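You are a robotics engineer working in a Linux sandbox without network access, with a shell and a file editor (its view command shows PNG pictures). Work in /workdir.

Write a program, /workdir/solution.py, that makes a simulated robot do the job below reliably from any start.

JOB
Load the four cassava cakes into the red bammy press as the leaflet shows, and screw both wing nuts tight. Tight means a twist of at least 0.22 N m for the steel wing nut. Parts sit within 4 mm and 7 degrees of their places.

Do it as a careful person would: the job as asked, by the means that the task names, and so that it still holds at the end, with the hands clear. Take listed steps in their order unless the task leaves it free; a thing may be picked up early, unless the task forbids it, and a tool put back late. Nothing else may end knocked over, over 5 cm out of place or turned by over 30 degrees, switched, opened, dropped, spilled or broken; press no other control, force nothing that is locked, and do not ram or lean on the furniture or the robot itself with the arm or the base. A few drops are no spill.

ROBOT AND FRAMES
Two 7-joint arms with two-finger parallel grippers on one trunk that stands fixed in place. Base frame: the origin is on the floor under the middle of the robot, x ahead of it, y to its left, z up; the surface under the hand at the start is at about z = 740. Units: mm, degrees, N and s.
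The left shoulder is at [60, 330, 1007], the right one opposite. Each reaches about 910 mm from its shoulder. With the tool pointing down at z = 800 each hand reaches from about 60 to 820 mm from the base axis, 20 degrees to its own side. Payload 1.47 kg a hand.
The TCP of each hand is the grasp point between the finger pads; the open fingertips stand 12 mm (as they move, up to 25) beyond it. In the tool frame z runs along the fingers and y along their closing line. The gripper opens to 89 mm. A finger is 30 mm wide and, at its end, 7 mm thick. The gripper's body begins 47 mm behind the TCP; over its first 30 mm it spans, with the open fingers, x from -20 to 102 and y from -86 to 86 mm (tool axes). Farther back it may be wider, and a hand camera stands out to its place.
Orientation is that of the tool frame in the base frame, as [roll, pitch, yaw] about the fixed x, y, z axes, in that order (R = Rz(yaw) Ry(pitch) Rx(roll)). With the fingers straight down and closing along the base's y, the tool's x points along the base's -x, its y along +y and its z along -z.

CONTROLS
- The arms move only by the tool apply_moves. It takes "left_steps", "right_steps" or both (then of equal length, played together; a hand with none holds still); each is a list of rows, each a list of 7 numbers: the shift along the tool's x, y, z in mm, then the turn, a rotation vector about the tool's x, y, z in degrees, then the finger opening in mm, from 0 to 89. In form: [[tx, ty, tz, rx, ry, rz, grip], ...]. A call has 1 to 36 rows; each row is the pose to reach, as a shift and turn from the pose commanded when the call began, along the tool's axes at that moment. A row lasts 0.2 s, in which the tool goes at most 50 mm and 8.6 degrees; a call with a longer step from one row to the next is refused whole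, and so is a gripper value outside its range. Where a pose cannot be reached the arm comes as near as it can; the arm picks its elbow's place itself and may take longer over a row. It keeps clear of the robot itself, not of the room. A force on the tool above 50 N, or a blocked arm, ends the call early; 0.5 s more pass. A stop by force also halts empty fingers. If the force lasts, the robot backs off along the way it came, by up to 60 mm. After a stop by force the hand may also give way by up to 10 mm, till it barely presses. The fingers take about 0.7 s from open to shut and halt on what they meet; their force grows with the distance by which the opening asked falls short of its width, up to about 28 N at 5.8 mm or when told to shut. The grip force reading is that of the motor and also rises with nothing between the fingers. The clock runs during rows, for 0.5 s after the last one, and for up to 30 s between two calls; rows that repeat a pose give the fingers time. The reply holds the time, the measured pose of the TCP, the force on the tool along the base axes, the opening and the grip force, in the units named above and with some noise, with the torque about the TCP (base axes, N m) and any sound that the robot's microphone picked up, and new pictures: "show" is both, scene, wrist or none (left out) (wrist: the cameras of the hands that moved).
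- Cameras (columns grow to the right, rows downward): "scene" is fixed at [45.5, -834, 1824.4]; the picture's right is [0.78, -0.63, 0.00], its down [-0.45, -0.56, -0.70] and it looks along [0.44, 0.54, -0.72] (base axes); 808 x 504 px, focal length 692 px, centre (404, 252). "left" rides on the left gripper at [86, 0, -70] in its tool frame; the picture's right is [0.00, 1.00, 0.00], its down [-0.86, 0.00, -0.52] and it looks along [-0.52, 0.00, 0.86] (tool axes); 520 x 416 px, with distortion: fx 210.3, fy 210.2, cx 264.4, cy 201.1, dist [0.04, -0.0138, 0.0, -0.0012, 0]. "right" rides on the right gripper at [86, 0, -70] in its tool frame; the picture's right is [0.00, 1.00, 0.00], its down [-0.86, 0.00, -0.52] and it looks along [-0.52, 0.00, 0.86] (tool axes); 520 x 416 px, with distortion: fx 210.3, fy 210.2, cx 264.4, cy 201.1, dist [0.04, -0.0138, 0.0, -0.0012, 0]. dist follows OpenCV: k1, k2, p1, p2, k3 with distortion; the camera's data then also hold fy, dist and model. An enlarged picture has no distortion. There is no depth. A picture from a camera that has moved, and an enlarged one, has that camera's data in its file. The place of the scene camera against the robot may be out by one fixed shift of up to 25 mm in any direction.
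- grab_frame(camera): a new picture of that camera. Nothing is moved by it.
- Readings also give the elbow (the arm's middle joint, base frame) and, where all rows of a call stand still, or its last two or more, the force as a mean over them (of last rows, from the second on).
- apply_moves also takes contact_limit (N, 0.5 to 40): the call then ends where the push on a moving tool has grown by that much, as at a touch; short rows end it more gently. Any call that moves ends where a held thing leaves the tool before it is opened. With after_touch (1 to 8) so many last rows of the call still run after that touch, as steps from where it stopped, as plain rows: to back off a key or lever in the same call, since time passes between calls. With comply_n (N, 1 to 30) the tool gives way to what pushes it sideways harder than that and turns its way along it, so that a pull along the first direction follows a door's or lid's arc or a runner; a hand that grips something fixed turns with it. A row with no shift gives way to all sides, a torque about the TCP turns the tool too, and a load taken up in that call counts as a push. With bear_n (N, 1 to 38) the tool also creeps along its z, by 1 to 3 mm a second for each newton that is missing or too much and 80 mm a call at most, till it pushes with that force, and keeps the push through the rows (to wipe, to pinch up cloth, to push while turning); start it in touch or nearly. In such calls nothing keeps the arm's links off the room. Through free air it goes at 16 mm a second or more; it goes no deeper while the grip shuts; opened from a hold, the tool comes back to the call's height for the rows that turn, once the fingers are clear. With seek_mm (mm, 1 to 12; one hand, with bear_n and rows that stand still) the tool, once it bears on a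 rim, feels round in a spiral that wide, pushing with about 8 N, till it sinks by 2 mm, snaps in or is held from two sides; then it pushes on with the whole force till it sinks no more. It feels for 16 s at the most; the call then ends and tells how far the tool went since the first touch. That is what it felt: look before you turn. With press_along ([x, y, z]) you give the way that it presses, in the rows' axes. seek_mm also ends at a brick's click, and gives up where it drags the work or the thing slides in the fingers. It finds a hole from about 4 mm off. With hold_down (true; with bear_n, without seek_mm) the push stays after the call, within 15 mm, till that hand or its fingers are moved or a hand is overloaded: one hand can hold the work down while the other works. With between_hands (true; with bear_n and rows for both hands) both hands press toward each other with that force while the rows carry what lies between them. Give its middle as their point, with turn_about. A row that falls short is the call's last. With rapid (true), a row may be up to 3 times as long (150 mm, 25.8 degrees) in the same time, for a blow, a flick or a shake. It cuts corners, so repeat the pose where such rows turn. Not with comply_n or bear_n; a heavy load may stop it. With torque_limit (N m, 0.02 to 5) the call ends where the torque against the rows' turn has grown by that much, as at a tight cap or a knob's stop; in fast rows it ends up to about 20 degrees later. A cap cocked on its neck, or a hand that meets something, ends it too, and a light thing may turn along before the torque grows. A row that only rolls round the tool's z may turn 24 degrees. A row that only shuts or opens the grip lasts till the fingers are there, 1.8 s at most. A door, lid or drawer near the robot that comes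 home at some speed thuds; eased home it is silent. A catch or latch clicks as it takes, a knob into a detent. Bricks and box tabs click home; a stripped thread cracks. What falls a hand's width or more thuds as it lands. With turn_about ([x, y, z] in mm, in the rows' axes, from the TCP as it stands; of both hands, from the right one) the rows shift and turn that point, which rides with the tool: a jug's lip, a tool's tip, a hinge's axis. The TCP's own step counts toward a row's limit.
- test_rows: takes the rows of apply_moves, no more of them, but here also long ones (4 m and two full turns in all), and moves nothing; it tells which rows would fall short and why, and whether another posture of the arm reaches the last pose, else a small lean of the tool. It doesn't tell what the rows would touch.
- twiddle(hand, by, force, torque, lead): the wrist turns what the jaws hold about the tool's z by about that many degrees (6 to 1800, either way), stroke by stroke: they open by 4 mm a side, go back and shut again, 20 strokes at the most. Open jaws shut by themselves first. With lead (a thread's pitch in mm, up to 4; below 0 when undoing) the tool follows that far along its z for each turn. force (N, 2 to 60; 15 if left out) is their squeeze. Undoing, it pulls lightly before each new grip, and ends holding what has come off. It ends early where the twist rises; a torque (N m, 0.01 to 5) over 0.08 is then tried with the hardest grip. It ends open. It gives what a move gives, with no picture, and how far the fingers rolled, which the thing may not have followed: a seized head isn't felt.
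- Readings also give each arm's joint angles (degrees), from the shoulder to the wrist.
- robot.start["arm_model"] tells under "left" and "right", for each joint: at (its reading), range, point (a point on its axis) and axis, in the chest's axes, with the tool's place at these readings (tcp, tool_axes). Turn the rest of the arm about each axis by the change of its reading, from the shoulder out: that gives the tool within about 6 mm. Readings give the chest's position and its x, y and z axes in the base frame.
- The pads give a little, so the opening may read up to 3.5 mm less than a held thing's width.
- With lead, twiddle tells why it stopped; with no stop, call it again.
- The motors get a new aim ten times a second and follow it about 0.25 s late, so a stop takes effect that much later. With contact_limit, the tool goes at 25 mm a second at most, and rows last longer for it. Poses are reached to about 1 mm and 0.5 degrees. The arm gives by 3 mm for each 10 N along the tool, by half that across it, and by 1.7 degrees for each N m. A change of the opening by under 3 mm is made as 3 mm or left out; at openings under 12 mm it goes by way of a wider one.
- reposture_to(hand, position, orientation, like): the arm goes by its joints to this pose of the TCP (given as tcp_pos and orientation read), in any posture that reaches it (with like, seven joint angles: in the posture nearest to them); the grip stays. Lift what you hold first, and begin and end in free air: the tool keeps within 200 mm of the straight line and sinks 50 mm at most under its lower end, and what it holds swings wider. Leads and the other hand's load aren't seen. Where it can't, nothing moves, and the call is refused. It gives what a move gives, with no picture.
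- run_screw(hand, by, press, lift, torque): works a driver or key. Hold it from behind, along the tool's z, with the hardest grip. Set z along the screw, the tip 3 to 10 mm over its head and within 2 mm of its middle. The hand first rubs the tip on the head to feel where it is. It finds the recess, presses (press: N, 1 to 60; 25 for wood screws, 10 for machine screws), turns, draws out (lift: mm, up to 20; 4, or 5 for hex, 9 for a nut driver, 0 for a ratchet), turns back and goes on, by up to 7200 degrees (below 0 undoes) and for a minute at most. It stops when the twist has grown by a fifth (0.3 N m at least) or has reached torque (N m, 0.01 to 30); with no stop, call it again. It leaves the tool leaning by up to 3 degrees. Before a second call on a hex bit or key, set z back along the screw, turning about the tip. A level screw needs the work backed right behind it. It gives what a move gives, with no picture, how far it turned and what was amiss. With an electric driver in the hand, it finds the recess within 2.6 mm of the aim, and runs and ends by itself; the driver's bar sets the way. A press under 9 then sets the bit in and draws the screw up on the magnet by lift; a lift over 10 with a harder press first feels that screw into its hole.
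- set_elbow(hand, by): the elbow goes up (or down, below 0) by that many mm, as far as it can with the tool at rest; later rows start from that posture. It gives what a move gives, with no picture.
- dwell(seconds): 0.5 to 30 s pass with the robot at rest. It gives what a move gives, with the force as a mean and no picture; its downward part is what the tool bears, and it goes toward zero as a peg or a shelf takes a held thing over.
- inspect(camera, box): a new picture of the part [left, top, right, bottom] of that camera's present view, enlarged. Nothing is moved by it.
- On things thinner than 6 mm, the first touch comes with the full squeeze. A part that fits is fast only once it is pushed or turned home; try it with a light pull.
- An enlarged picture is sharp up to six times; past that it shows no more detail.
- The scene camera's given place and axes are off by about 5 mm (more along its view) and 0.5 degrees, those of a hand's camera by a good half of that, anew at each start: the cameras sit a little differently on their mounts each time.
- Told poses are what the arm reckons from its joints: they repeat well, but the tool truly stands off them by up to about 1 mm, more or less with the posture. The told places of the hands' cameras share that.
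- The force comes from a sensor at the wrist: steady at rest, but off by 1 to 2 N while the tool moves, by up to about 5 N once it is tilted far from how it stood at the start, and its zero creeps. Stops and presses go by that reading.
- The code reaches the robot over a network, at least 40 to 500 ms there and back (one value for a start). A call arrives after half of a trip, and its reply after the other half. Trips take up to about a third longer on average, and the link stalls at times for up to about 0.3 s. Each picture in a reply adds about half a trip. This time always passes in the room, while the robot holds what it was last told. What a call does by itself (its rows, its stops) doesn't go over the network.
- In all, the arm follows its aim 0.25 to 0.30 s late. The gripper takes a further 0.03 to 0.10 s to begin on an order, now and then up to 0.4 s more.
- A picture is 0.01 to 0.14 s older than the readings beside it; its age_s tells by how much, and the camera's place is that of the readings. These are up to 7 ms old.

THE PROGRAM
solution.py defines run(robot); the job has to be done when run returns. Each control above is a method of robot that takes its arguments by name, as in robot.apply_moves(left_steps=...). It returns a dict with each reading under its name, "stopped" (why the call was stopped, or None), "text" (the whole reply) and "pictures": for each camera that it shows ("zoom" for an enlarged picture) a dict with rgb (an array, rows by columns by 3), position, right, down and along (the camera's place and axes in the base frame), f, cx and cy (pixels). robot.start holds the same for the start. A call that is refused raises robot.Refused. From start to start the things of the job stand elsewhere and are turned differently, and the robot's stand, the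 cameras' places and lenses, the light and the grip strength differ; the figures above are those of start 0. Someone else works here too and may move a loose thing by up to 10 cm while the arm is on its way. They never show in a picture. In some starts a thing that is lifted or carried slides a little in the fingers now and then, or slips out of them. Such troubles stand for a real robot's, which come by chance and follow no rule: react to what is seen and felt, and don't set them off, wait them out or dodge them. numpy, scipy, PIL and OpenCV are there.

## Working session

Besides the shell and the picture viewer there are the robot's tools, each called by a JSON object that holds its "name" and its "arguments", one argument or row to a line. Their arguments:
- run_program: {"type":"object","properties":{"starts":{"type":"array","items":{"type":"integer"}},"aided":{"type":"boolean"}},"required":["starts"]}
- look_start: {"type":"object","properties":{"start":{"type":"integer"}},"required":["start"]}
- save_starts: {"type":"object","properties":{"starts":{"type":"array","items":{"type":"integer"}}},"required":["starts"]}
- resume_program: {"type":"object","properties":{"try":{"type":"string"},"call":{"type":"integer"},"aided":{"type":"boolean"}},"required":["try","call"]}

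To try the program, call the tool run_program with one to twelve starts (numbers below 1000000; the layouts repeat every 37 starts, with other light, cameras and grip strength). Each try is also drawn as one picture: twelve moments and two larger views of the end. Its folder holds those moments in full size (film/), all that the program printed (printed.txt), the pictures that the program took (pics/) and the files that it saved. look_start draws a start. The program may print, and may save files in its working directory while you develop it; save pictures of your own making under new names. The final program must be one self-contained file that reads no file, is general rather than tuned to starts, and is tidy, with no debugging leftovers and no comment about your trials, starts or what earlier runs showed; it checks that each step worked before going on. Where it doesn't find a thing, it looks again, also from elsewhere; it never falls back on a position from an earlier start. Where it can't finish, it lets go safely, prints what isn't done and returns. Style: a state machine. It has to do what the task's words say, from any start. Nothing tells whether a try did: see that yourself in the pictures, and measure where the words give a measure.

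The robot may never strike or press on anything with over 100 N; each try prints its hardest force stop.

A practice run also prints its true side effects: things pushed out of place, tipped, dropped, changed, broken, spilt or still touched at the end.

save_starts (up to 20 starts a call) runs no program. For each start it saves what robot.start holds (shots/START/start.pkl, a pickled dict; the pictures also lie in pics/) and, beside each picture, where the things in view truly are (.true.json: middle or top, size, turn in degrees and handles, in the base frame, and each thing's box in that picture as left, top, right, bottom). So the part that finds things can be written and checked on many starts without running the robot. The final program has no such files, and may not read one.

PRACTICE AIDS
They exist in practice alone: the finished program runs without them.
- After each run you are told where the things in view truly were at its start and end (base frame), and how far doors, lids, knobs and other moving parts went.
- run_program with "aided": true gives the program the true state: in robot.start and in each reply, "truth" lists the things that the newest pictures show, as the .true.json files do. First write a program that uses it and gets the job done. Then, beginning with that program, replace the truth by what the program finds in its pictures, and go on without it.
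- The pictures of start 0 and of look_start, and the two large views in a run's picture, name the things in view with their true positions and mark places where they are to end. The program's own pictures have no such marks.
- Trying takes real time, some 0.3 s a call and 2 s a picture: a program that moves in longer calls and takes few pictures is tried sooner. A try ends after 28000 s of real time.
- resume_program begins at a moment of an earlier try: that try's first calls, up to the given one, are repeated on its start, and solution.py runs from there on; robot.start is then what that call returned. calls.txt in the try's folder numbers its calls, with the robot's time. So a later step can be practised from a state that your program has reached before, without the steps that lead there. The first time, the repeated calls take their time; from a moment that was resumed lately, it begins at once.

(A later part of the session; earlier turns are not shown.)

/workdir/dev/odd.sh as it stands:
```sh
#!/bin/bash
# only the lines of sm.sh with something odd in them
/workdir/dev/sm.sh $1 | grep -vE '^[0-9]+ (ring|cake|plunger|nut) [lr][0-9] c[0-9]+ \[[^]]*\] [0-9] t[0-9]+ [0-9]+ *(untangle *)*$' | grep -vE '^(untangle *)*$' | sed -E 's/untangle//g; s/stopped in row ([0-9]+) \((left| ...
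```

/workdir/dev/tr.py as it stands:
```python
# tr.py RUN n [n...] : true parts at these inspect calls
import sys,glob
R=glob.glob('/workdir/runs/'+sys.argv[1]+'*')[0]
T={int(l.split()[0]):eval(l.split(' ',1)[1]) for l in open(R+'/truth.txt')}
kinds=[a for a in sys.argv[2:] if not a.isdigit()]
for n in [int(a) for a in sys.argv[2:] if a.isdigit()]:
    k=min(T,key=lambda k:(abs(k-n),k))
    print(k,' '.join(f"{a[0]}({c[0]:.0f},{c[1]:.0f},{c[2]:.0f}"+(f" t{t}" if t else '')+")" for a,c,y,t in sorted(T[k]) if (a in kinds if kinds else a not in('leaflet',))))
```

{"name": "run_program", "arguments": {
  "starts": [7011,7012,7013,7014,7015,7016,7017,7018,7019,7020,7021,7022],
  "aided": true
}}

```text
start 7011: the program ran to its end; ended at 1191 s after 520 calls; force stops 0; side effects: none; picture: runs/061_start7011/film.png
truly, at the start (base frame, mm): press ring middle [466.0, 146.0, 758.0], turned 145.0 degrees; cassava cake middle [531.0, -504.0, 755.0], turned -72.0 degrees; wooden plunger middle [634.0, 148.0, 760.0], turned 153.0 degrees; press ring middle [585.0, 25.0, 758.0], turned -99.0 degrees; cassava cake middle [555.0, -581.0, 755.0], turned -72.0 degrees; wooden plunger middle [700.0, -94.0, 760.0], turned -70.0 degrees; press ring middle [733.0, 14.0, 758.0], turned -43.0 degrees; cassava cake middle [607.0, -480.0, 755.0], turned -72.0 degrees; wooden plunger middle [669.0, -182.0, 760.0], turned -86.0 degrees; press ring middle [762.0, 111.0, 758.0], turned 3.0 degrees; cassava cake middle [631.0, -556.0, 755.0], turned -72.0 degrees; wooden plunger middle [689.0, -341.0, 760.0], turned -78.0 degrees; press bar middle [406.0, -250.0, 749.0], turned -87.0 degrees; steel wing nut middle [489.0, -67.0, 749.0], turned -31.0 degrees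; steel wing nut middle [734.0, -418.0, 751.0], turned -61.0 degrees
truly, at the end (base frame, mm): press ring middle [593.0, -179.0, 778.0], turned 114.0 degrees; wooden plunger middle [592.0, -113.0, 802.0], turned 133.0 degrees; press ring middle [593.0, -246.0, 778.0], turned 56.0 degrees; wooden plunger middle [592.0, -311.0, 802.0], turned -90.0 degrees; press ring middle [592.0, -311.0, 778.0], turned -93.0 degrees; wooden plunger middle [593.0, -178.0, 802.0], turned -86.0 degrees; press ring middle [592.0, -114.0, 778.0], turned -47.0 degrees; wooden plunger middle [594.0, -245.0, 802.0], turned -68.0 degrees; press bar middle [594.0, -212.0, 831.0], turned -90.0 degrees; steel wing nut middle [593.0, -365.0, 851.0], turned -3.0 degrees; steel wing nut middle [593.0, -59.0, 851.0], turned 125.0 degrees; leaflet middle [892.0, -206.0, 873.0], turned -91.0 degrees
forced slip 51 [ 592. -176.  845.] call 57
Step 'carry' did not work out: left the tool
forced slip 42 [ 515. -494.  829.] call 184
Step 'carry' did not work out: left the tool
forced slip 39.5 [ 687. -398.  851.] call 291
Step 'carry' did not work out: left the tool
The press is loaded and both nuts are tight.
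real 1137 919 calls 520

start 7012: the program ran to its end; ended at 828 s after 284 calls; force stops 0; side effects: none; picture: runs/061_start7012/film.png
truly, at the start (base frame, mm): press ring middle [469.0, 89.0, 758.0], turned 125.0 degrees; cassava cake middle [604.0, -401.0, 755.0], turned -58.0 degrees; wooden plunger middle [726.0, 69.0, 760.0], turned -142.0 degrees; press ring middle [432.0, 170.0, 758.0], turned 104.0 degrees; cassava cake middle [647.0, -468.0, 755.0], turned -58.0 degrees; wooden plunger middle [727.0, -47.0, 760.0], turned -113.0 degrees; press ring middle [664.0, 232.0, 758.0], turned 172.0 degrees; cassava cake middle [672.0, -358.0, 755.0], turned -58.0 degrees; wooden plunger middle [756.0, -126.0, 760.0], turned -85.0 degrees; press ring middle [602.0, 121.0, 758.0], turned -101.0 degrees; cassava cake middle [715.0, -426.0, 755.0], turned -58.0 degrees; wooden plunger middle [435.0, -325.0, 760.0], turned -106.0 degrees; press bar middle [528.0, -106.0, 749.0], turned -90.0 degrees; steel wing nut middle [762.0, 174.0, 749.0], turned -82.0 degrees; steel wing nut middle [723.0, -251.0, 749.0], turned 140.0 degrees
truly, at the end (base frame, mm): press ring middle [629.0, -73.0, 778.0], turned 105.0 degrees; cassava cake middle [629.0, -206.0, 771.0], turned -33.0 degrees; wooden plunger middle [726.0, 69.0, 760.0], turned -142.0 degrees; press ring middle [629.0, -205.0, 778.0], turned 63.0 degrees; cassava cake middle [568.0, -176.0, 762.0], turned -43.0 degrees; wooden plunger middle [727.0, -47.0, 760.0], turned -113.0 degrees; press ring middle [629.0, -7.0, 778.0], turned 157.0 degrees; cassava cake middle [628.0, -139.0, 771.0], turned -38.0 degrees; wooden plunger middle [756.0, -126.0, 760.0], turned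 -85.0 degrees; press ring middle [629.0, -140.0, 778.0], turned -121.0 degrees; cassava cake middle [628.0, -7.0, 771.0], turned -21.0 degrees; wooden plunger middle [435.0, -325.0, 760.0], turned -106.0 degrees; press bar middle [528.0, -106.0, 749.0], turned -90.0 degrees; steel wing nut middle [762.0, 174.0, 749.0], turned -82.0 degrees; steel wing nut middle [723.0, -251.0, 749.0], turned 140.0 degrees; blue enamel tray middle [659.0, -413.0, 746.0], turned -58.0 degrees
forced slip 42 [ 595. -125.  852.] call 158
Step 'carry' did not work out: left the tool
Not done: cake 3 is not in its place; plunger 1 is not in its place; plunger 2 is not in its place; plunger 3 is not in its place; plunger 4 is not in its place; bar 1 is not in its place; nut 1 is not in its place; nut 2 is not in its place; nut 1 is not down and tight; nut 2 is not down and tight.
real 886 497 calls 284

start 7013: the program ran to its end; ended at 1268 s after 596 calls; force stops 0; side effects: none; picture: runs/061_start7013/film.png
truly, at the start (base frame, mm): press ring middle [641.0, 151.0, 758.0], turned -132.0 degrees; cassava cake middle [609.0, -557.0, 755.0], turned -79.0 degrees; wooden plunger middle [511.0, 89.0, 760.0], turned 175.0 degrees; press ring middle [767.0, 22.0, 758.0], turned 40.0 degrees; cassava cake middle [624.0, -635.0, 755.0], turned -79.0 degrees; wooden plunger middle [715.0, -128.0, 760.0], turned -64.0 degrees; press ring middle [758.0, 126.0, 758.0], turned -67.0 degrees; cassava cake middle [687.0, -541.0, 755.0], turned -79.0 degrees; wooden plunger middle [761.0, -314.0, 760.0], turned -76.0 degrees; press ring middle [640.0, 15.0, 758.0], turned 127.0 degrees; cassava cake middle [703.0, -620.0, 755.0], turned -79.0 degrees; wooden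 plunger middle [704.0, -375.0, 760.0], turned -119.0 degrees; press bar middle [453.0, -242.0, 749.0], turned 130.0 degrees; steel wing nut middle [528.0, -22.0, 749.0], turned 91.0 degrees; steel wing nut middle [452.0, -379.0, 749.0], turned -147.0 degrees
truly, at the end (base frame, mm): press ring middle [629.0, -346.0, 778.0], turned 167.0 degrees; wooden plunger middle [630.0, -280.0, 802.0], turned 136.0 degrees; press ring middle [630.0, -214.0, 778.0], turned 84.0 degrees; wooden plunger middle [630.0, -346.0, 802.0], turned -85.0 degrees; press ring middle [629.0, -280.0, 778.0], turned 82.0 degrees; wooden plunger middle [631.0, -214.0, 802.0], turned -67.0 degrees; press ring middle [628.0, -149.0, 778.0], turned 116.0 degrees; wooden plunger middle [629.0, -148.0, 802.0], turned -89.0 degrees; press bar middle [628.0, -247.0, 831.0], turned 90.0 degrees; steel wing nut middle [628.0, -94.0, 852.0], turned 80.0 degrees; steel wing nut middle [628.0, -400.0, 851.0], turned -97.0 degrees; leaflet middle [917.0, -213.0, 873.0], turned -88.0 degrees
forced slip 51 [622.  -8. 833.] call 43
Step 'carry' did not work out: left the tool
Step 'fetch' did not work out: the fingers missed the ring
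forced slip 51 [ 538. -140.  856.] call 64
Step 'carry' did not work out: left the tool
forced slip 51 [ 598. -143.  833.] call 79
Step 'carry' did not work out: left the tool
forced slip 51 [ 627. -210.  832.] call 122
Step 'carry' did not work out: left the tool
The press is loaded and both nuts are tight.
real 1209 973 calls 596

start 7014: the program ran to its end; ended at 589 s after 242 calls; force stops 0; side effects: none; picture: runs/061_start7014/film.png
truly, at the start (base frame, mm): press ring middle [523.0, 328.0, 758.0], turned -143.0 degrees; cassava cake middle [559.0, -328.0, 755.0], turned -59.0 degrees; wooden plunger middle [754.0, 226.0, 760.0], turned -177.0 degrees; press ring middle [546.0, 230.0, 758.0], turned -82.0 degrees; cassava cake middle [600.0, -397.0, 755.0], turned -59.0 degrees; wooden plunger middle [698.0, 100.0, 760.0], turned -69.0 degrees; press ring middle [677.0, 332.0, 758.0], turned 37.0 degrees; cassava cake middle [627.0, -287.0, 755.0], turned -59.0 degrees; wooden plunger middle [762.0, -101.0, 760.0], turned -115.0 degrees; press ring middle [658.0, 204.0, 758.0], turned -109.0 degrees; cassava cake middle [668.0, -356.0, 755.0], turned -59.0 degrees; wooden plunger middle [738.0, -159.0, 760.0], turned -113.0 degrees; press bar middle [391.0, 26.0, 749.0], turned -120.0 degrees; steel wing nut middle [624.0, 284.0, 749.0], turned -91.0 degrees; steel wing nut middle [749.0, -247.0, 751.0], turned -109.0 degrees
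truly, at the end (base frame, mm): press ring middle [627.0, 121.0, 778.0], turned -80.0 degrees; cassava cake middle [559.0, -328.0, 755.0], turned -59.0 degrees; wooden plunger middle [754.0, 226.0, 760.0], turned -177.0 degrees; press ring middle [628.0, -3.0, 778.0], turned -102.0 degrees; cassava cake middle [600.0, -397.0, 755.0], turned -59.0 degrees; wooden plunger middle [449.0, -157.0, 760.0], turned -100.0 degrees; press ring middle [628.0, -135.0, 778.0], turned -38.0 degrees; cassava cake middle [627.0, -287.0, 755.0], turned -59.0 degrees; wooden plunger middle [762.0, -101.0, 760.0], turned -115.0 degrees; press ring middle [628.0, -69.0, 778.0], turned -133.0 degrees; cassava cake middle [668.0, -356.0, 755.0], turned -59.0 degrees; wooden plunger middle [738.0, -159.0, 760.0], turned -113.0 degrees; press bar middle [391.0, 26.0, 749.0], turned -120.0 degrees; steel wing nut middle [624.0, 284.0, 749.0], turned -91.0 degrees; steel wing nut middle [749.0, -247.0, 751.0], turned -109.0 degrees; blue enamel tray middle [613.0, -342.0, 746.0], turned -59.0 degrees
forced slip 51 [629.  62. 886.] call 70
Step 'carry' did not work out: left the tool
forced slip 51 [478. -67. 842.] call 100
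Step 'carry' did not work out: left the tool
Not done: ring 4 is not in its place; cake 1 is not in its place; cake 2 is not in its place; cake 3 is not in its place; cake 4 is not in its place; plunger 1 is not in its place; plunger 2 is not in its place; plunger 3 is not in its place; plunger 4 is not in its place; bar 1 is not in its place; nut 1 is not in its place; nut 2 is not in its place; nut 1 is not down and tight; nut 2 is not down and tight.
real 748 380 calls 242

start 7015: the program ran to its end; ended at 1190 s after 568 calls; force stops 0; side effects: none; picture: runs/061_start7015/film.png
truly, at the start (base frame, mm): press ring middle [603.0, 9.0, 758.0], turned 52.0 degrees; cassava cake middle [596.0, -573.0, 755.0], turned -105.0 degrees; wooden plunger middle [508.0, -104.0, 760.0], turned -61.0 degrees; press ring middle [791.0, 38.0, 758.0], turned -75.0 degrees; cassava cake middle [576.0, -651.0, 755.0], turned -105.0 degrees; wooden plunger middle [686.0, -181.0, 760.0], turned -73.0 degrees; press ring middle [399.0, 12.0, 758.0], turned -125.0 degrees; cassava cake middle [674.0, -594.0, 755.0], turned -105.0 degrees; wooden plunger middle [721.0, -299.0, 760.0], turned -107.0 degrees; press ring middle [662.0, -91.0, 758.0], turned 98.0 degrees; cassava cake middle [653.0, -671.0, 755.0], turned -105.0 degrees; wooden plunger middle [682.0, -391.0, 760.0], turned -86.0 degrees; press bar middle [413.0, -335.0, 749.0], turned -67.0 degrees; steel wing nut middle [554.0, 147.0, 749.0], turned 170.0 degrees; steel wing nut middle [720.0, -473.0, 751.0], turned -99.0 degrees; leaflet middle [892.0, -283.0, 873.0], turned -90.0 degrees
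truly, at the end (base frame, mm): press ring middle [594.0, -317.0, 778.0], turned 21.0 degrees; wooden plunger middle [594.0, -317.0, 802.0], turned -96.0 degrees; press ring middle [594.0, -249.0, 778.0], turned -94.0 degrees; wooden plunger middle [594.0, -382.0, 802.0], turned -93.0 degrees; press ring middle [593.0, -382.0, 778.0], turned -176.0 degrees; wooden plunger middle [593.0, -183.0, 802.0], turned -98.0 degrees; press ring middle [593.0, -184.0, 778.0], turned 88.0 degrees; wooden plunger middle [595.0, -249.0, 802.0], turned -28.0 degrees; press bar middle [593.0, -282.0, 831.0], turned -90.0 degrees; steel wing nut middle [593.0, -130.0, 851.0], turned 80.0 degrees; steel wing nut middle [593.0, -436.0, 851.0], turned 10.0 degrees; leaflet middle [892.0, -283.0, 873.0], turned -90.0 degrees
forced slip 42 [ 529. -473.  838.] call 110
Step 'carry' did not work out: left the tool
forced slip 22 [ 659. -312.  853.] call 203
Step 'carry' did not work out: left the tool
forced slip 39.5 [594. -12. 868.] call 366
Step 'carry' did not work out: left the tool
The press is loaded and both nuts are tight.
real 1083 875 calls 568

start 7016: the program ran to its end; ended at 1069 s after 519 calls; force stops 0; side effects: none; picture: runs/061_start7016/film.png
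truly, at the start (base frame, mm): press ring middle [679.0, 25.0, 758.0], turned 89.0 degrees; cassava cake middle [598.0, -587.0, 755.0], turned -63.0 degrees; wooden plunger middle [747.0, -84.0, 760.0], turned -76.0 degrees; press ring middle [399.0, 18.0, 758.0], turned -90.0 degrees; cassava cake middle [635.0, -658.0, 755.0], turned -63.0 degrees; wooden plunger middle [551.0, -349.0, 760.0], turned -90.0 degrees; press ring middle [769.0, 111.0, 758.0], turned -159.0 degrees; cassava cake middle [669.0, -550.0, 755.0], turned -63.0 degrees; wooden plunger middle [801.0, 2.0, 760.0], turned 123.0 degrees; press ring middle [631.0, 140.0, 758.0], turned 176.0 degrees; cassava cake middle [706.0, -621.0, 755.0], turned -63.0 degrees; wooden plunger middle [746.0, -398.0, 760.0], turned -76.0 degrees; press bar middle [409.0, -270.0, 749.0], turned 69.0 degrees; steel wing nut middle [517.0, -78.0, 749.0], turned 172.0 degrees; steel wing nut middle [530.0, -427.0, 749.0], turned 122.0 degrees
truly, at the end (base frame, mm): press ring middle [628.0, -346.0, 778.0], turned 49.0 degrees; wooden plunger middle [627.0, -214.0, 802.0], turned -97.0 degrees; press ring middle [629.0, -281.0, 778.0], turned -121.0 degrees; wooden plunger middle [630.0, -280.0, 802.0], turned -80.0 degrees; press ring middle [629.0, -149.0, 778.0], turned 173.0 degrees; cassava cake middle [628.0, -346.0, 771.0], turned -44.0 degrees; wooden plunger middle [629.0, -149.0, 802.0], turned 143.0 degrees; press ring middle [628.0, -215.0, 778.0], turned 107.0 degrees; cassava cake middle [628.0, -282.0, 771.0], turned -18.0 degrees; wooden plunger middle [628.0, -345.0, 802.0], turned -77.0 degrees; press bar middle [629.0, -247.0, 831.0], turned 90.0 degrees; steel wing nut middle [628.0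, -94.0, 851.0], turned 47.0 degrees; steel wing nut middle [628.0, -400.0, 851.0], turned 124.0 degrees; leaflet middle [927.0, -247.0, 873.0], turned -90.0 degrees
forced slip 22 [ 727. -109.  848.] call 225
Step 'carry' did not work out: left the tool
The press is loaded and both nuts are tight.
real 1013 807 calls 519

start 7017: the program ran to its end; ended at 1318 s after 581 calls; force stops 0; side effects: none; picture: runs/061_start7017/film.png
truly, at the start (base frame, mm): press ring middle [626.0, 76.0, 758.0], turned -134.0 degrees; cassava cake middle [551.0, -521.0, 755.0], turned -85.0 degrees; wooden plunger middle [516.0, 42.0, 760.0], turned -4.0 degrees; press ring middle [681.0, -7.0, 758.0], turned -40.0 degrees; cassava cake middle [558.0, -601.0, 755.0], turned -85.0 degrees; wooden plunger middle [670.0, -167.0, 760.0], turned -117.0 degrees; press ring middle [712.0, 150.0, 758.0], turned -155.0 degrees; cassava cake middle [631.0, -514.0, 755.0], turned -85.0 degrees; wooden plunger middle [663.0, -273.0, 760.0], turned -100.0 degrees; press ring middle [634.0, 215.0, 758.0], turned 175.0 degrees; cassava cake middle [638.0, -594.0, 755.0], turned -85.0 degrees; wooden plunger middle [676.0, -361.0, 760.0], turned -90.0 degrees; press bar middle [455.0, -238.0, 749.0], turned -64.0 degrees; steel wing nut middle [749.0, 73.0, 749.0], turned 129.0 degrees; steel wing nut middle [709.0, -429.0, 751.0], turned -95.0 degrees
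truly, at the end (base frame, mm): press ring middle [594.0, -179.0, 778.0], turned -7.0 degrees; wooden plunger middle [594.0, -112.0, 802.0], turned -24.0 degrees; press ring middle [593.0, -312.0, 778.0], turned -90.0 degrees; wooden plunger middle [593.0, -313.0, 802.0], turned -137.0 degrees; press ring middle [593.0, -112.0, 778.0], turned -125.0 degrees; wooden plunger middle [595.0, -179.0, 802.0], turned -90.0 degrees; press ring middle [594.0, -245.0, 778.0], turned 166.0 degrees; wooden plunger middle [595.0, -245.0, 802.0], turned -80.0 degrees; press bar middle [592.0, -212.0, 831.0], turned -90.0 degrees; steel wing nut middle [593.0, -365.0, 852.0], turned -78.0 degrees; steel wing nut middle [593.0, -59.0, 851.0], turned 130.0 degrees; leaflet middle [892.0, -212.0, 873.0], turned -90.0 degrees
forced slip 51 [630.   3. 907.] call 43
Step 'carry' did not work out: left the tool
forced slip 51 [530. -50. 846.] call 84
Step 'carry' did not work out: left the tool
forced slip 51 [ 668. -151.  851.] call 98
Step 'carry' did not work out: left the tool
forced slip 42 [ 594. -245.  857.] call 157
Step 'carry' did not work out: left the tool
Step 'fetch' did not work out: the fingers missed the cake
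The press is loaded and both nuts are tight.
real 1188 974 calls 581

start 7018: the program ran to its end; ended at 949 s after 455 calls; force stops 0; side effects: none; picture: runs/061_start7018/film.png
truly, at the start (base frame, mm): press ring middle [489.0, 183.0, 758.0], turned 176.0 degrees; cassava cake middle [657.0, -374.0, 755.0], turned -120.0 degrees; wooden plunger middle [718.0, 21.0, 760.0], turned -101.0 degrees; press ring middle [428.0, 319.0, 758.0], turned 27.0 degrees; cassava cake middle [617.0, -443.0, 755.0], turned -120.0 degrees; wooden plunger middle [741.0, -65.0, 760.0], turned -95.0 degrees; press ring middle [723.0, 292.0, 758.0], turned 134.0 degrees; cassava cake middle [726.0, -414.0, 755.0], turned -120.0 degrees; wooden plunger middle [769.0, -140.0, 760.0], turned -56.0 degrees; press ring middle [630.0, 123.0, 758.0], turned -144.0 degrees; cassava cake middle [686.0, -484.0, 755.0], turned -120.0 degrees; wooden plunger middle [481.0, -345.0, 760.0], turned -143.0 degrees; press bar middle [492.0, -68.0, 749.0], turned -77.0 degrees; steel wing nut middle [735.0, 101.0, 749.0], turned -1.0 degrees; steel wing nut middle [711.0, -263.0, 751.0], turned -85.0 degrees
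truly, at the end (base frame, mm): press ring middle [629.0, -139.0, 778.0], turned 146.0 degrees; wooden plunger middle [629.0, -139.0, 802.0], turned -112.0 degrees; press ring middle [629.0, -205.0, 778.0], turned -54.0 degrees; wooden plunger middle [629.0, -205.0, 802.0], turned -106.0 degrees; press ring middle [627.0, -73.0, 778.0], turned 105.0 degrees; wooden plunger middle [627.0, -73.0, 802.0], turned -47.0 degrees; press ring middle [628.0, -8.0, 778.0], turned -153.0 degrees; wooden plunger middle [629.0, -8.0, 802.0], turned -114.0 degrees; press bar middle [628.0, -107.0, 831.0], turned -90.0 degrees; steel wing nut middle [628.0, 47.0, 851.0], turned -29.0 degrees; steel wing nut middle [628.0, -259.0, 851.0], turned 17.0 degrees; leaflet middle [927.0, -106.0, 873.0], turned -90.0 degrees; blue enamel tray middle [671.0, -429.0, 746.0], turned -120.0 degrees
The press is loaded and both nuts are tight.
real 853 692 calls 455

start 7019: the program ran to its end; ended at 1103 s after 540 calls; force stops 0; side effects: none; picture: runs/061_start7019/film.png
truly, at the start (base frame, mm): press ring middle [622.0, 154.0, 758.0], turned 35.0 degrees; cassava cake middle [607.0, -588.0, 755.0], turned -101.0 degrees; wooden plunger middle [464.0, -14.0, 760.0], turned -16.0 degrees; press ring middle [674.0, -64.0, 758.0], turned -36.0 degrees; cassava cake middle [592.0, -666.0, 755.0], turned -101.0 degrees; wooden plunger middle [683.0, -247.0, 760.0], turned -93.0 degrees; press ring middle [391.0, 63.0, 758.0], turned 136.0 degrees; cassava cake middle [686.0, -603.0, 755.0], turned -101.0 degrees; wooden plunger middle [671.0, -346.0, 760.0], turned -101.0 degrees; press ring middle [545.0, 36.0, 758.0], turned 153.0 degrees; cassava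 cake middle [670.0, -682.0, 755.0], turned -101.0 degrees; wooden plunger middle [707.0, -406.0, 760.0], turned -78.0 degrees; press bar middle [467.0, -245.0, 749.0], turned -105.0 degrees; steel wing nut middle [591.0, -37.0, 749.0], turned 123.0 degrees; steel wing nut middle [534.0, -477.0, 749.0], turned 52.0 degrees
truly, at the end (base frame, mm): press ring middle [593.0, -184.0, 778.0], turned 35.0 degrees; wooden plunger middle [592.0, -315.0, 802.0], turned -56.0 degrees; press ring middle [593.0, -382.0, 778.0], turned -65.0 degrees; wooden plunger middle [593.0, -183.0, 802.0], turned -82.0 degrees; press ring middle [592.0, -250.0, 778.0], turned 137.0 degrees; wooden plunger middle [591.0, -249.0, 802.0], turned -91.0 degrees; press ring middle [593.0, -315.0, 778.0], turned -38.0 degrees; wooden plunger middle [593.0, -382.0, 802.0], turned -78.0 degrees; press bar middle [593.0, -283.0, 831.0], turned -90.0 degrees; steel wing nut middle [593.0, -436.0, 851.0], turned 147.0 degrees; steel wing nut middle [593.0, -130.0, 852.0], turned -15.0 degrees; leaflet middle [871.0, -273.0, 873.0], turned -84.0 degrees
forced slip 51 [ 550. -207.  832.] call 57
Step 'carry' did not work out: left the tool
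forced slip 51 [ 448. -115.  844.] call 70
Step 'carry' did not work out: left the tool
forced slip 51 [ 359. -115.  851.] call 126
Step 'carry' did not work out: left the tool
forced slip 51 [ 453. -222.  844.] call 138
Step 'carry' did not work out: left the tool
Step 'carry' did not work out: stopped in row 28 (right hand): the held thing left the tool; the commanded pose is now the measured one
The press is loaded and both nuts are tight.
real 1038 819 calls 540

start 7020: the program ran to its end; ended at 668 s after 232 calls; force stops 0; side effects: none; picture: runs/061_start7020/film.png
truly, at the start (base frame, mm): press ring middle [582.0, 161.0, 758.0], turned 144.0 degrees; cassava cake middle [621.0, -491.0, 755.0], turned -108.0 degrees; wooden plunger middle [632.0, 19.0, 760.0], turned 74.0 degrees; press ring middle [822.0, 117.0, 758.0], turned -111.0 degrees; cassava cake middle [596.0, -567.0, 755.0], turned -108.0 degrees; wooden plunger middle [711.0, -163.0, 760.0], turned -95.0 degrees; press ring middle [402.0, 66.0, 758.0], turned -177.0 degrees; cassava cake middle [697.0, -516.0, 755.0], turned -108.0 degrees; wooden plunger middle [677.0, -228.0, 760.0], turned -74.0 degrees; press ring middle [677.0, 120.0, 758.0], turned -121.0 degrees; cassava cake middle [671.0, -592.0, 755.0], turned -108.0 degrees; wooden plunger middle [699.0, -337.0, 760.0], turned -96.0 degrees; press bar middle [437.0, -210.0, 749.0], turned -122.0 degrees; steel wing nut middle [719.0, 62.0, 749.0], turned -154.0 degrees; steel wing nut middle [473.0, -404.0, 749.0], turned 108.0 degrees
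truly, at the end (base frame, mm): press ring middle [593.0, -312.0, 778.0], turned 136.0 degrees; cassava cake middle [621.0, -491.0, 755.0], turned -108.0 degrees; wooden plunger middle [632.0, 19.0, 760.0], turned 74.0 degrees; press ring middle [977.0, 186.0, 758.0], turned -17.0 degrees; cassava cake middle [596.0, -567.0, 755.0], turned -108.0 degrees; wooden plunger middle [711.0, -163.0, 760.0], turned -95.0 degrees; press ring middle [594.0, -179.0, 778.0], turned 154.0 degrees; cassava cake middle [697.0, -516.0, 755.0], turned -108.0 degrees; wooden plunger middle [677.0, -228.0, 760.0], turned -74.0 degrees; press ring middle [593.0, -113.0, 778.0], turned -143.0 degrees; cassava cake middle [671.0, -592.0, 755.0], turned -108.0 degrees; wooden plunger middle [699.0, -337.0, 760.0], turned -96.0 degrees; press bar middle [437.0, -210.0, 749.0], turned -122.0 degrees; steel wing nut middle [719.0, 62.0, 749.0], turned -154.0 degrees; steel wing nut middle [473.0, -404.0, 749.0], turned 108.0 degrees; blue enamel tray middle [646.0, -541.0, 746.0], turned -108.0 degrees
forced slip 51 [565.  98. 835.] call 73
Step 'carry' did not work out: left the tool
forced slip 51 [502. -76. 836.] call 86
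Step 'carry' did not work out: left the tool
forced slip 51 [774.   8. 874.] call 119
Step 'carry' did not work out: left the tool
Not done: ring 2 is not in its place; cake 1 is not in its place; cake 2 is not in its place; cake 3 is not in its place; cake 4 is not in its place; plunger 1 is not in its place; plunger 2 is not in its place; plunger 3 is not in its place; plunger 4 is not in its place; bar 1 is not in its place; nut 1 is not in its place; nut 2 is not in its place; nut 1 is not down and tight; nut 2 is not down and tight.
real 755 394 calls 232

start 7021: the program ran to its end; ended at 820 s after 344 calls; force stops 0; side effects: none; picture: runs/061_start7021/film.png
truly, at the start (base frame, mm): press ring middle [425.0, 64.0, 758.0], turned 3.0 degrees; cassava cake middle [555.0, -454.0, 755.0], turned -83.0 degrees; wooden plunger middle [755.0, 161.0, 760.0], turned -115.0 degrees; press ring middle [529.0, 133.0, 758.0], turned 163.0 degrees; cassava cake middle [564.0, -533.0, 755.0], turned -83.0 degrees; wooden plunger middle [469.0, -25.0, 760.0], turned 13.0 degrees; press ring middle [671.0, 182.0, 758.0], turned 55.0 degrees; cassava cake middle [634.0, -444.0, 755.0], turned -83.0 degrees; wooden plunger middle [667.0, -178.0, 760.0], turned -116.0 degrees; press ring middle [712.0, 255.0, 758.0], turned -49.0 degrees; cassava cake middle [644.0, -524.0, 755.0], turned -83.0 degrees; wooden plunger middle [400.0, -282.0, 760.0], turned 55.0 degrees; press bar middle [406.0, -126.0, 749.0], turned 138.0 degrees; steel wing nut middle [695.0, 86.0, 749.0], turned -95.0 degrees; steel wing nut middle [702.0, -340.0, 751.0], turned -96.0 degrees
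truly, at the end (base frame, mm): press ring middle [594.0, -241.0, 778.0], turned -20.0 degrees; cassava cake middle [532.0, -275.0, 762.0], turned -94.0 degrees; wooden plunger middle [755.0, 161.0, 760.0], turned -115.0 degrees; press ring middle [593.0, -174.0, 778.0], turned 143.0 degrees; cassava cake middle [594.0, -174.0, 771.0], turned -34.0 degrees; wooden plunger middle [469.0, -25.0, 760.0], turned 13.0 degrees; press ring middle [593.0, -42.0, 778.0], turned 21.0 degrees; cassava cake middle [595.0, -242.0, 771.0], turned -66.0 degrees; wooden plunger middle [667.0, -178.0, 760.0], turned -116.0 degrees; press ring middle [593.0, -109.0, 778.0], turned -80.0 degrees; cassava cake middle [595.0, -110.0, 771.0], turned -38.0 degrees; wooden plunger middle [400.0, -282.0, 760.0], turned 55.0 degrees; press bar middle [405.0, -126.0, 749.0], turned 138.0 degrees; steel wing nut middle [695.0, 86.0, 749.0], turned -95.0 degrees; steel wing nut middle [702.0, -340.0, 751.0], turned -96.0 degrees; blue enamel tray middle [599.0, -489.0, 746.0], turned -83.0 degrees
Step 'carry' did not work out: stopped in row 6 (left hand): the held thing left the tool; the commanded pose is now the measured one
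Step 'fetch' did not work out: the fingers met something on their way to the ring
forced slip 51 [483.  -9. 833.] call 94
Step 'carry' did not work out: left the tool
Step 'carry' did not work out: stopped in row 6 (right hand): the held thing left the tool; the commanded pose is now the measured one
forced slip 42 [ 593. -173.  855.] call 170
Step 'carry' did not work out: left the tool
forced slip 42 [ 467. -344.  837.] call 187
Step 'carry' did not work out: left the tool
Not done: cake 4 is not in its place; plunger 1 is not in its place; plunger 2 is not in its place; plunger 3 is not in its place; plunger 4 is not in its place; bar 1 is not in its place; nut 1 is not in its place; nut 2 is not in its place; nut 1 is not down and tight; nut 2 is not down and tight.
real 848 510 calls 344

start 7022: the program ran to its end; ended at 1178 s after 561 calls; force stops 0; side effects: none; picture: runs/061_start7022/film.png
truly, at the start (base frame, mm): press ring middle [536.0, 304.0, 758.0], turned 58.0 degrees; cassava cake middle [540.0, -380.0, 755.0], turned -101.0 degrees; wooden plunger middle [681.0, 68.0, 760.0], turned -93.0 degrees; press ring middle [493.0, 115.0, 758.0], turned 102.0 degrees; cassava cake middle [525.0, -458.0, 755.0], turned -101.0 degrees; wooden plunger middle [705.0, -35.0, 760.0], turned -119.0 degrees; press ring middle [633.0, 263.0, 758.0], turned -95.0 degrees; cassava cake middle [618.0, -394.0, 755.0], turned -101.0 degrees; wooden plunger middle [722.0, -107.0, 760.0], turned -80.0 degrees; press ring middle [721.0, 195.0, 758.0], turned -110.0 degrees; cassava cake middle [604.0, -473.0, 755.0], turned -101.0 degrees; wooden plunger middle [718.0, -221.0, 760.0], turned -91.0 degrees; press bar middle [445.0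, -80.0, 749.0], turned -75.0 degrees; steel wing nut middle [592.0, 201.0, 749.0], turned -19.0 degrees; steel wing nut middle [400.0, -258.0, 749.0], turned 30.0 degrees
truly, at the end (base frame, mm): press ring middle [593.0, -38.0, 778.0], turned 30.0 degrees; cassava cake middle [594.0, 28.0, 771.0], turned -65.0 degrees; wooden plunger middle [593.0, -103.0, 802.0], turned -103.0 degrees; press ring middle [593.0, -171.0, 778.0], turned 169.0 degrees; wooden plunger middle [592.0, -38.0, 802.0], turned -118.0 degrees; press ring middle [593.0, -103.0, 778.0], turned -127.0 degrees; cassava cake middle [594.0, -103.0, 771.0], turned -78.0 degrees; wooden plunger middle [594.0, -171.0, 802.0], turned -71.0 degrees; press ring middle [594.0, 28.0, 778.0], turned -129.0 degrees; wooden plunger middle [594.0, 27.0, 802.0], turned -72.0 degrees; press bar middle [593.0, -71.0, 831.0], turned -90.0 degrees; steel wing nut middle [593.0, 82.0, 852.0], turned 9.0 degrees; steel wing nut middle [593.0, -224.0, 851.0], turned 40.0 degrees; leaflet middle [892.0, -71.0, 873.0], turned -90.0 degrees
forced slip 51 [539.  35. 844.] call 89
Step 'carry' did not work out: left the tool
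forced slip 42 [ 635. -349.  851.] call 171
Step 'carry' did not work out: left the tool
forced slip 22 [ 642. -145.  857.] call 216
Step 'carry' did not work out: left the tool
forced slip 36.93996067894944 [604. 237. 824.] call 297
Step 'carry' did not work out: left the tool
The press is loaded and both nuts are tight.
real 1180 903 calls 561
```

```bash
cd /workdir; for s in 7012 7021 7014 7020; do dev/odd.sh 061_start$s | sed -E 's/(slot|tgt)@[^ ]*( [-0-9. ,]*\])?//g; s/ +/ /g' | cut -c1-170 | tail -n 11; done; python dev/tr.py 061_start7012 165 280 cake; python dev/tr.py 061_start7021 195 340 cake; for s in 7012 7021; do grep "# propped" runs/061_start$s/log.txt | sort -t' ' -k1,1 | awk '{print $NF, $0}' | sort -rn | head -3 | cut -c1-190; done
```

```text
261 missing ['cake'] 
263 missing [] 
263 cake rN c197 [567 -175 761] 87 t38 37 pick@266:[0, 0, 0]False SEARCH@266 
268 missing ['cake'] 
270 missing [] 
270 cake rN c76 [566 -176 761] 79 t20 20 pick@272:[0, 0, 0]False SEARCH@272 
274 missing ['cake'] 
276 missing [] 
276 cake rN c290 [567 -175 761] 88 t0 58 pick@278:[0, 0, 0]False SEARCH@278 
280 missing [] 
280 cake lN c80 [568 -175 761] 95 t38 38 
280 cake rN c80 [532 -274 761] 92 t20 20 pick@282:[0, 0, 0]False SEARCH@282 
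285 missing ['cake'] 
287 missing [] 
287 cake rN c79 [531 -274 760] 92 t20 20 pick@289:[0, 0, 0]False SEARCH@289 
292 missing ['cake'] 
294 missing [] 
294 cake lN c108 [531 -274 760] 90 t30 30 pick@298:[0, 0, 0]False SEARCH@298 
300 missing ['cake'] 
302 missing [] 
321 missing [] 
341 missing []
75 missing ['ring'] 
77 missing ['ring'] 
79 missing ['ring'] 
93 ring lN c12 [629 61 778 ] 0 t0 0 @101 TROUBLE left the tool; SEARCH@103 
105 missing [] 
119 plunger lN c10 [698 98 760 ] 0 t0 0 
153 missing [] 
174 missing ['bar'] 
194 missing [] 
214 missing [] 
238 missing []
172 missing ['ring'] 
192 missing [] 
192 ring rN c111 [765 -522 765 ] 87 t5 58 pick@194:[0, 0, 0]False SEARCH@194 
196 missing [] 
196 ring rN c111 [720 -521 769] 89 t10 58 pick@198:[0, 0, 0]False SEARCH@198 
200 missing [] 
200 ring rN c66 [701 -599 769] 89 t0 58 pick@202:[0, 0, 0]False SEARCH@202 
204 missing ['ring'] 
206 missing ['ring'] 
209 missing ['ring'] 
229 missing ['ring']
164 c(568,-176,762 t125) c(628,-139,771) c(628,-7,771) c(629,-206,771)
280 c(568,-176,762 t125) c(628,-139,771) c(628,-7,771) c(629,-206,771)
195 c(532,-275,762 t50) c(535,-451,755) c(595,-242,771) c(644,-524,755)
340 c(532,-275,762 t50) c(594,-174,771) c(595,-242,771) c(595,-110,771)
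```

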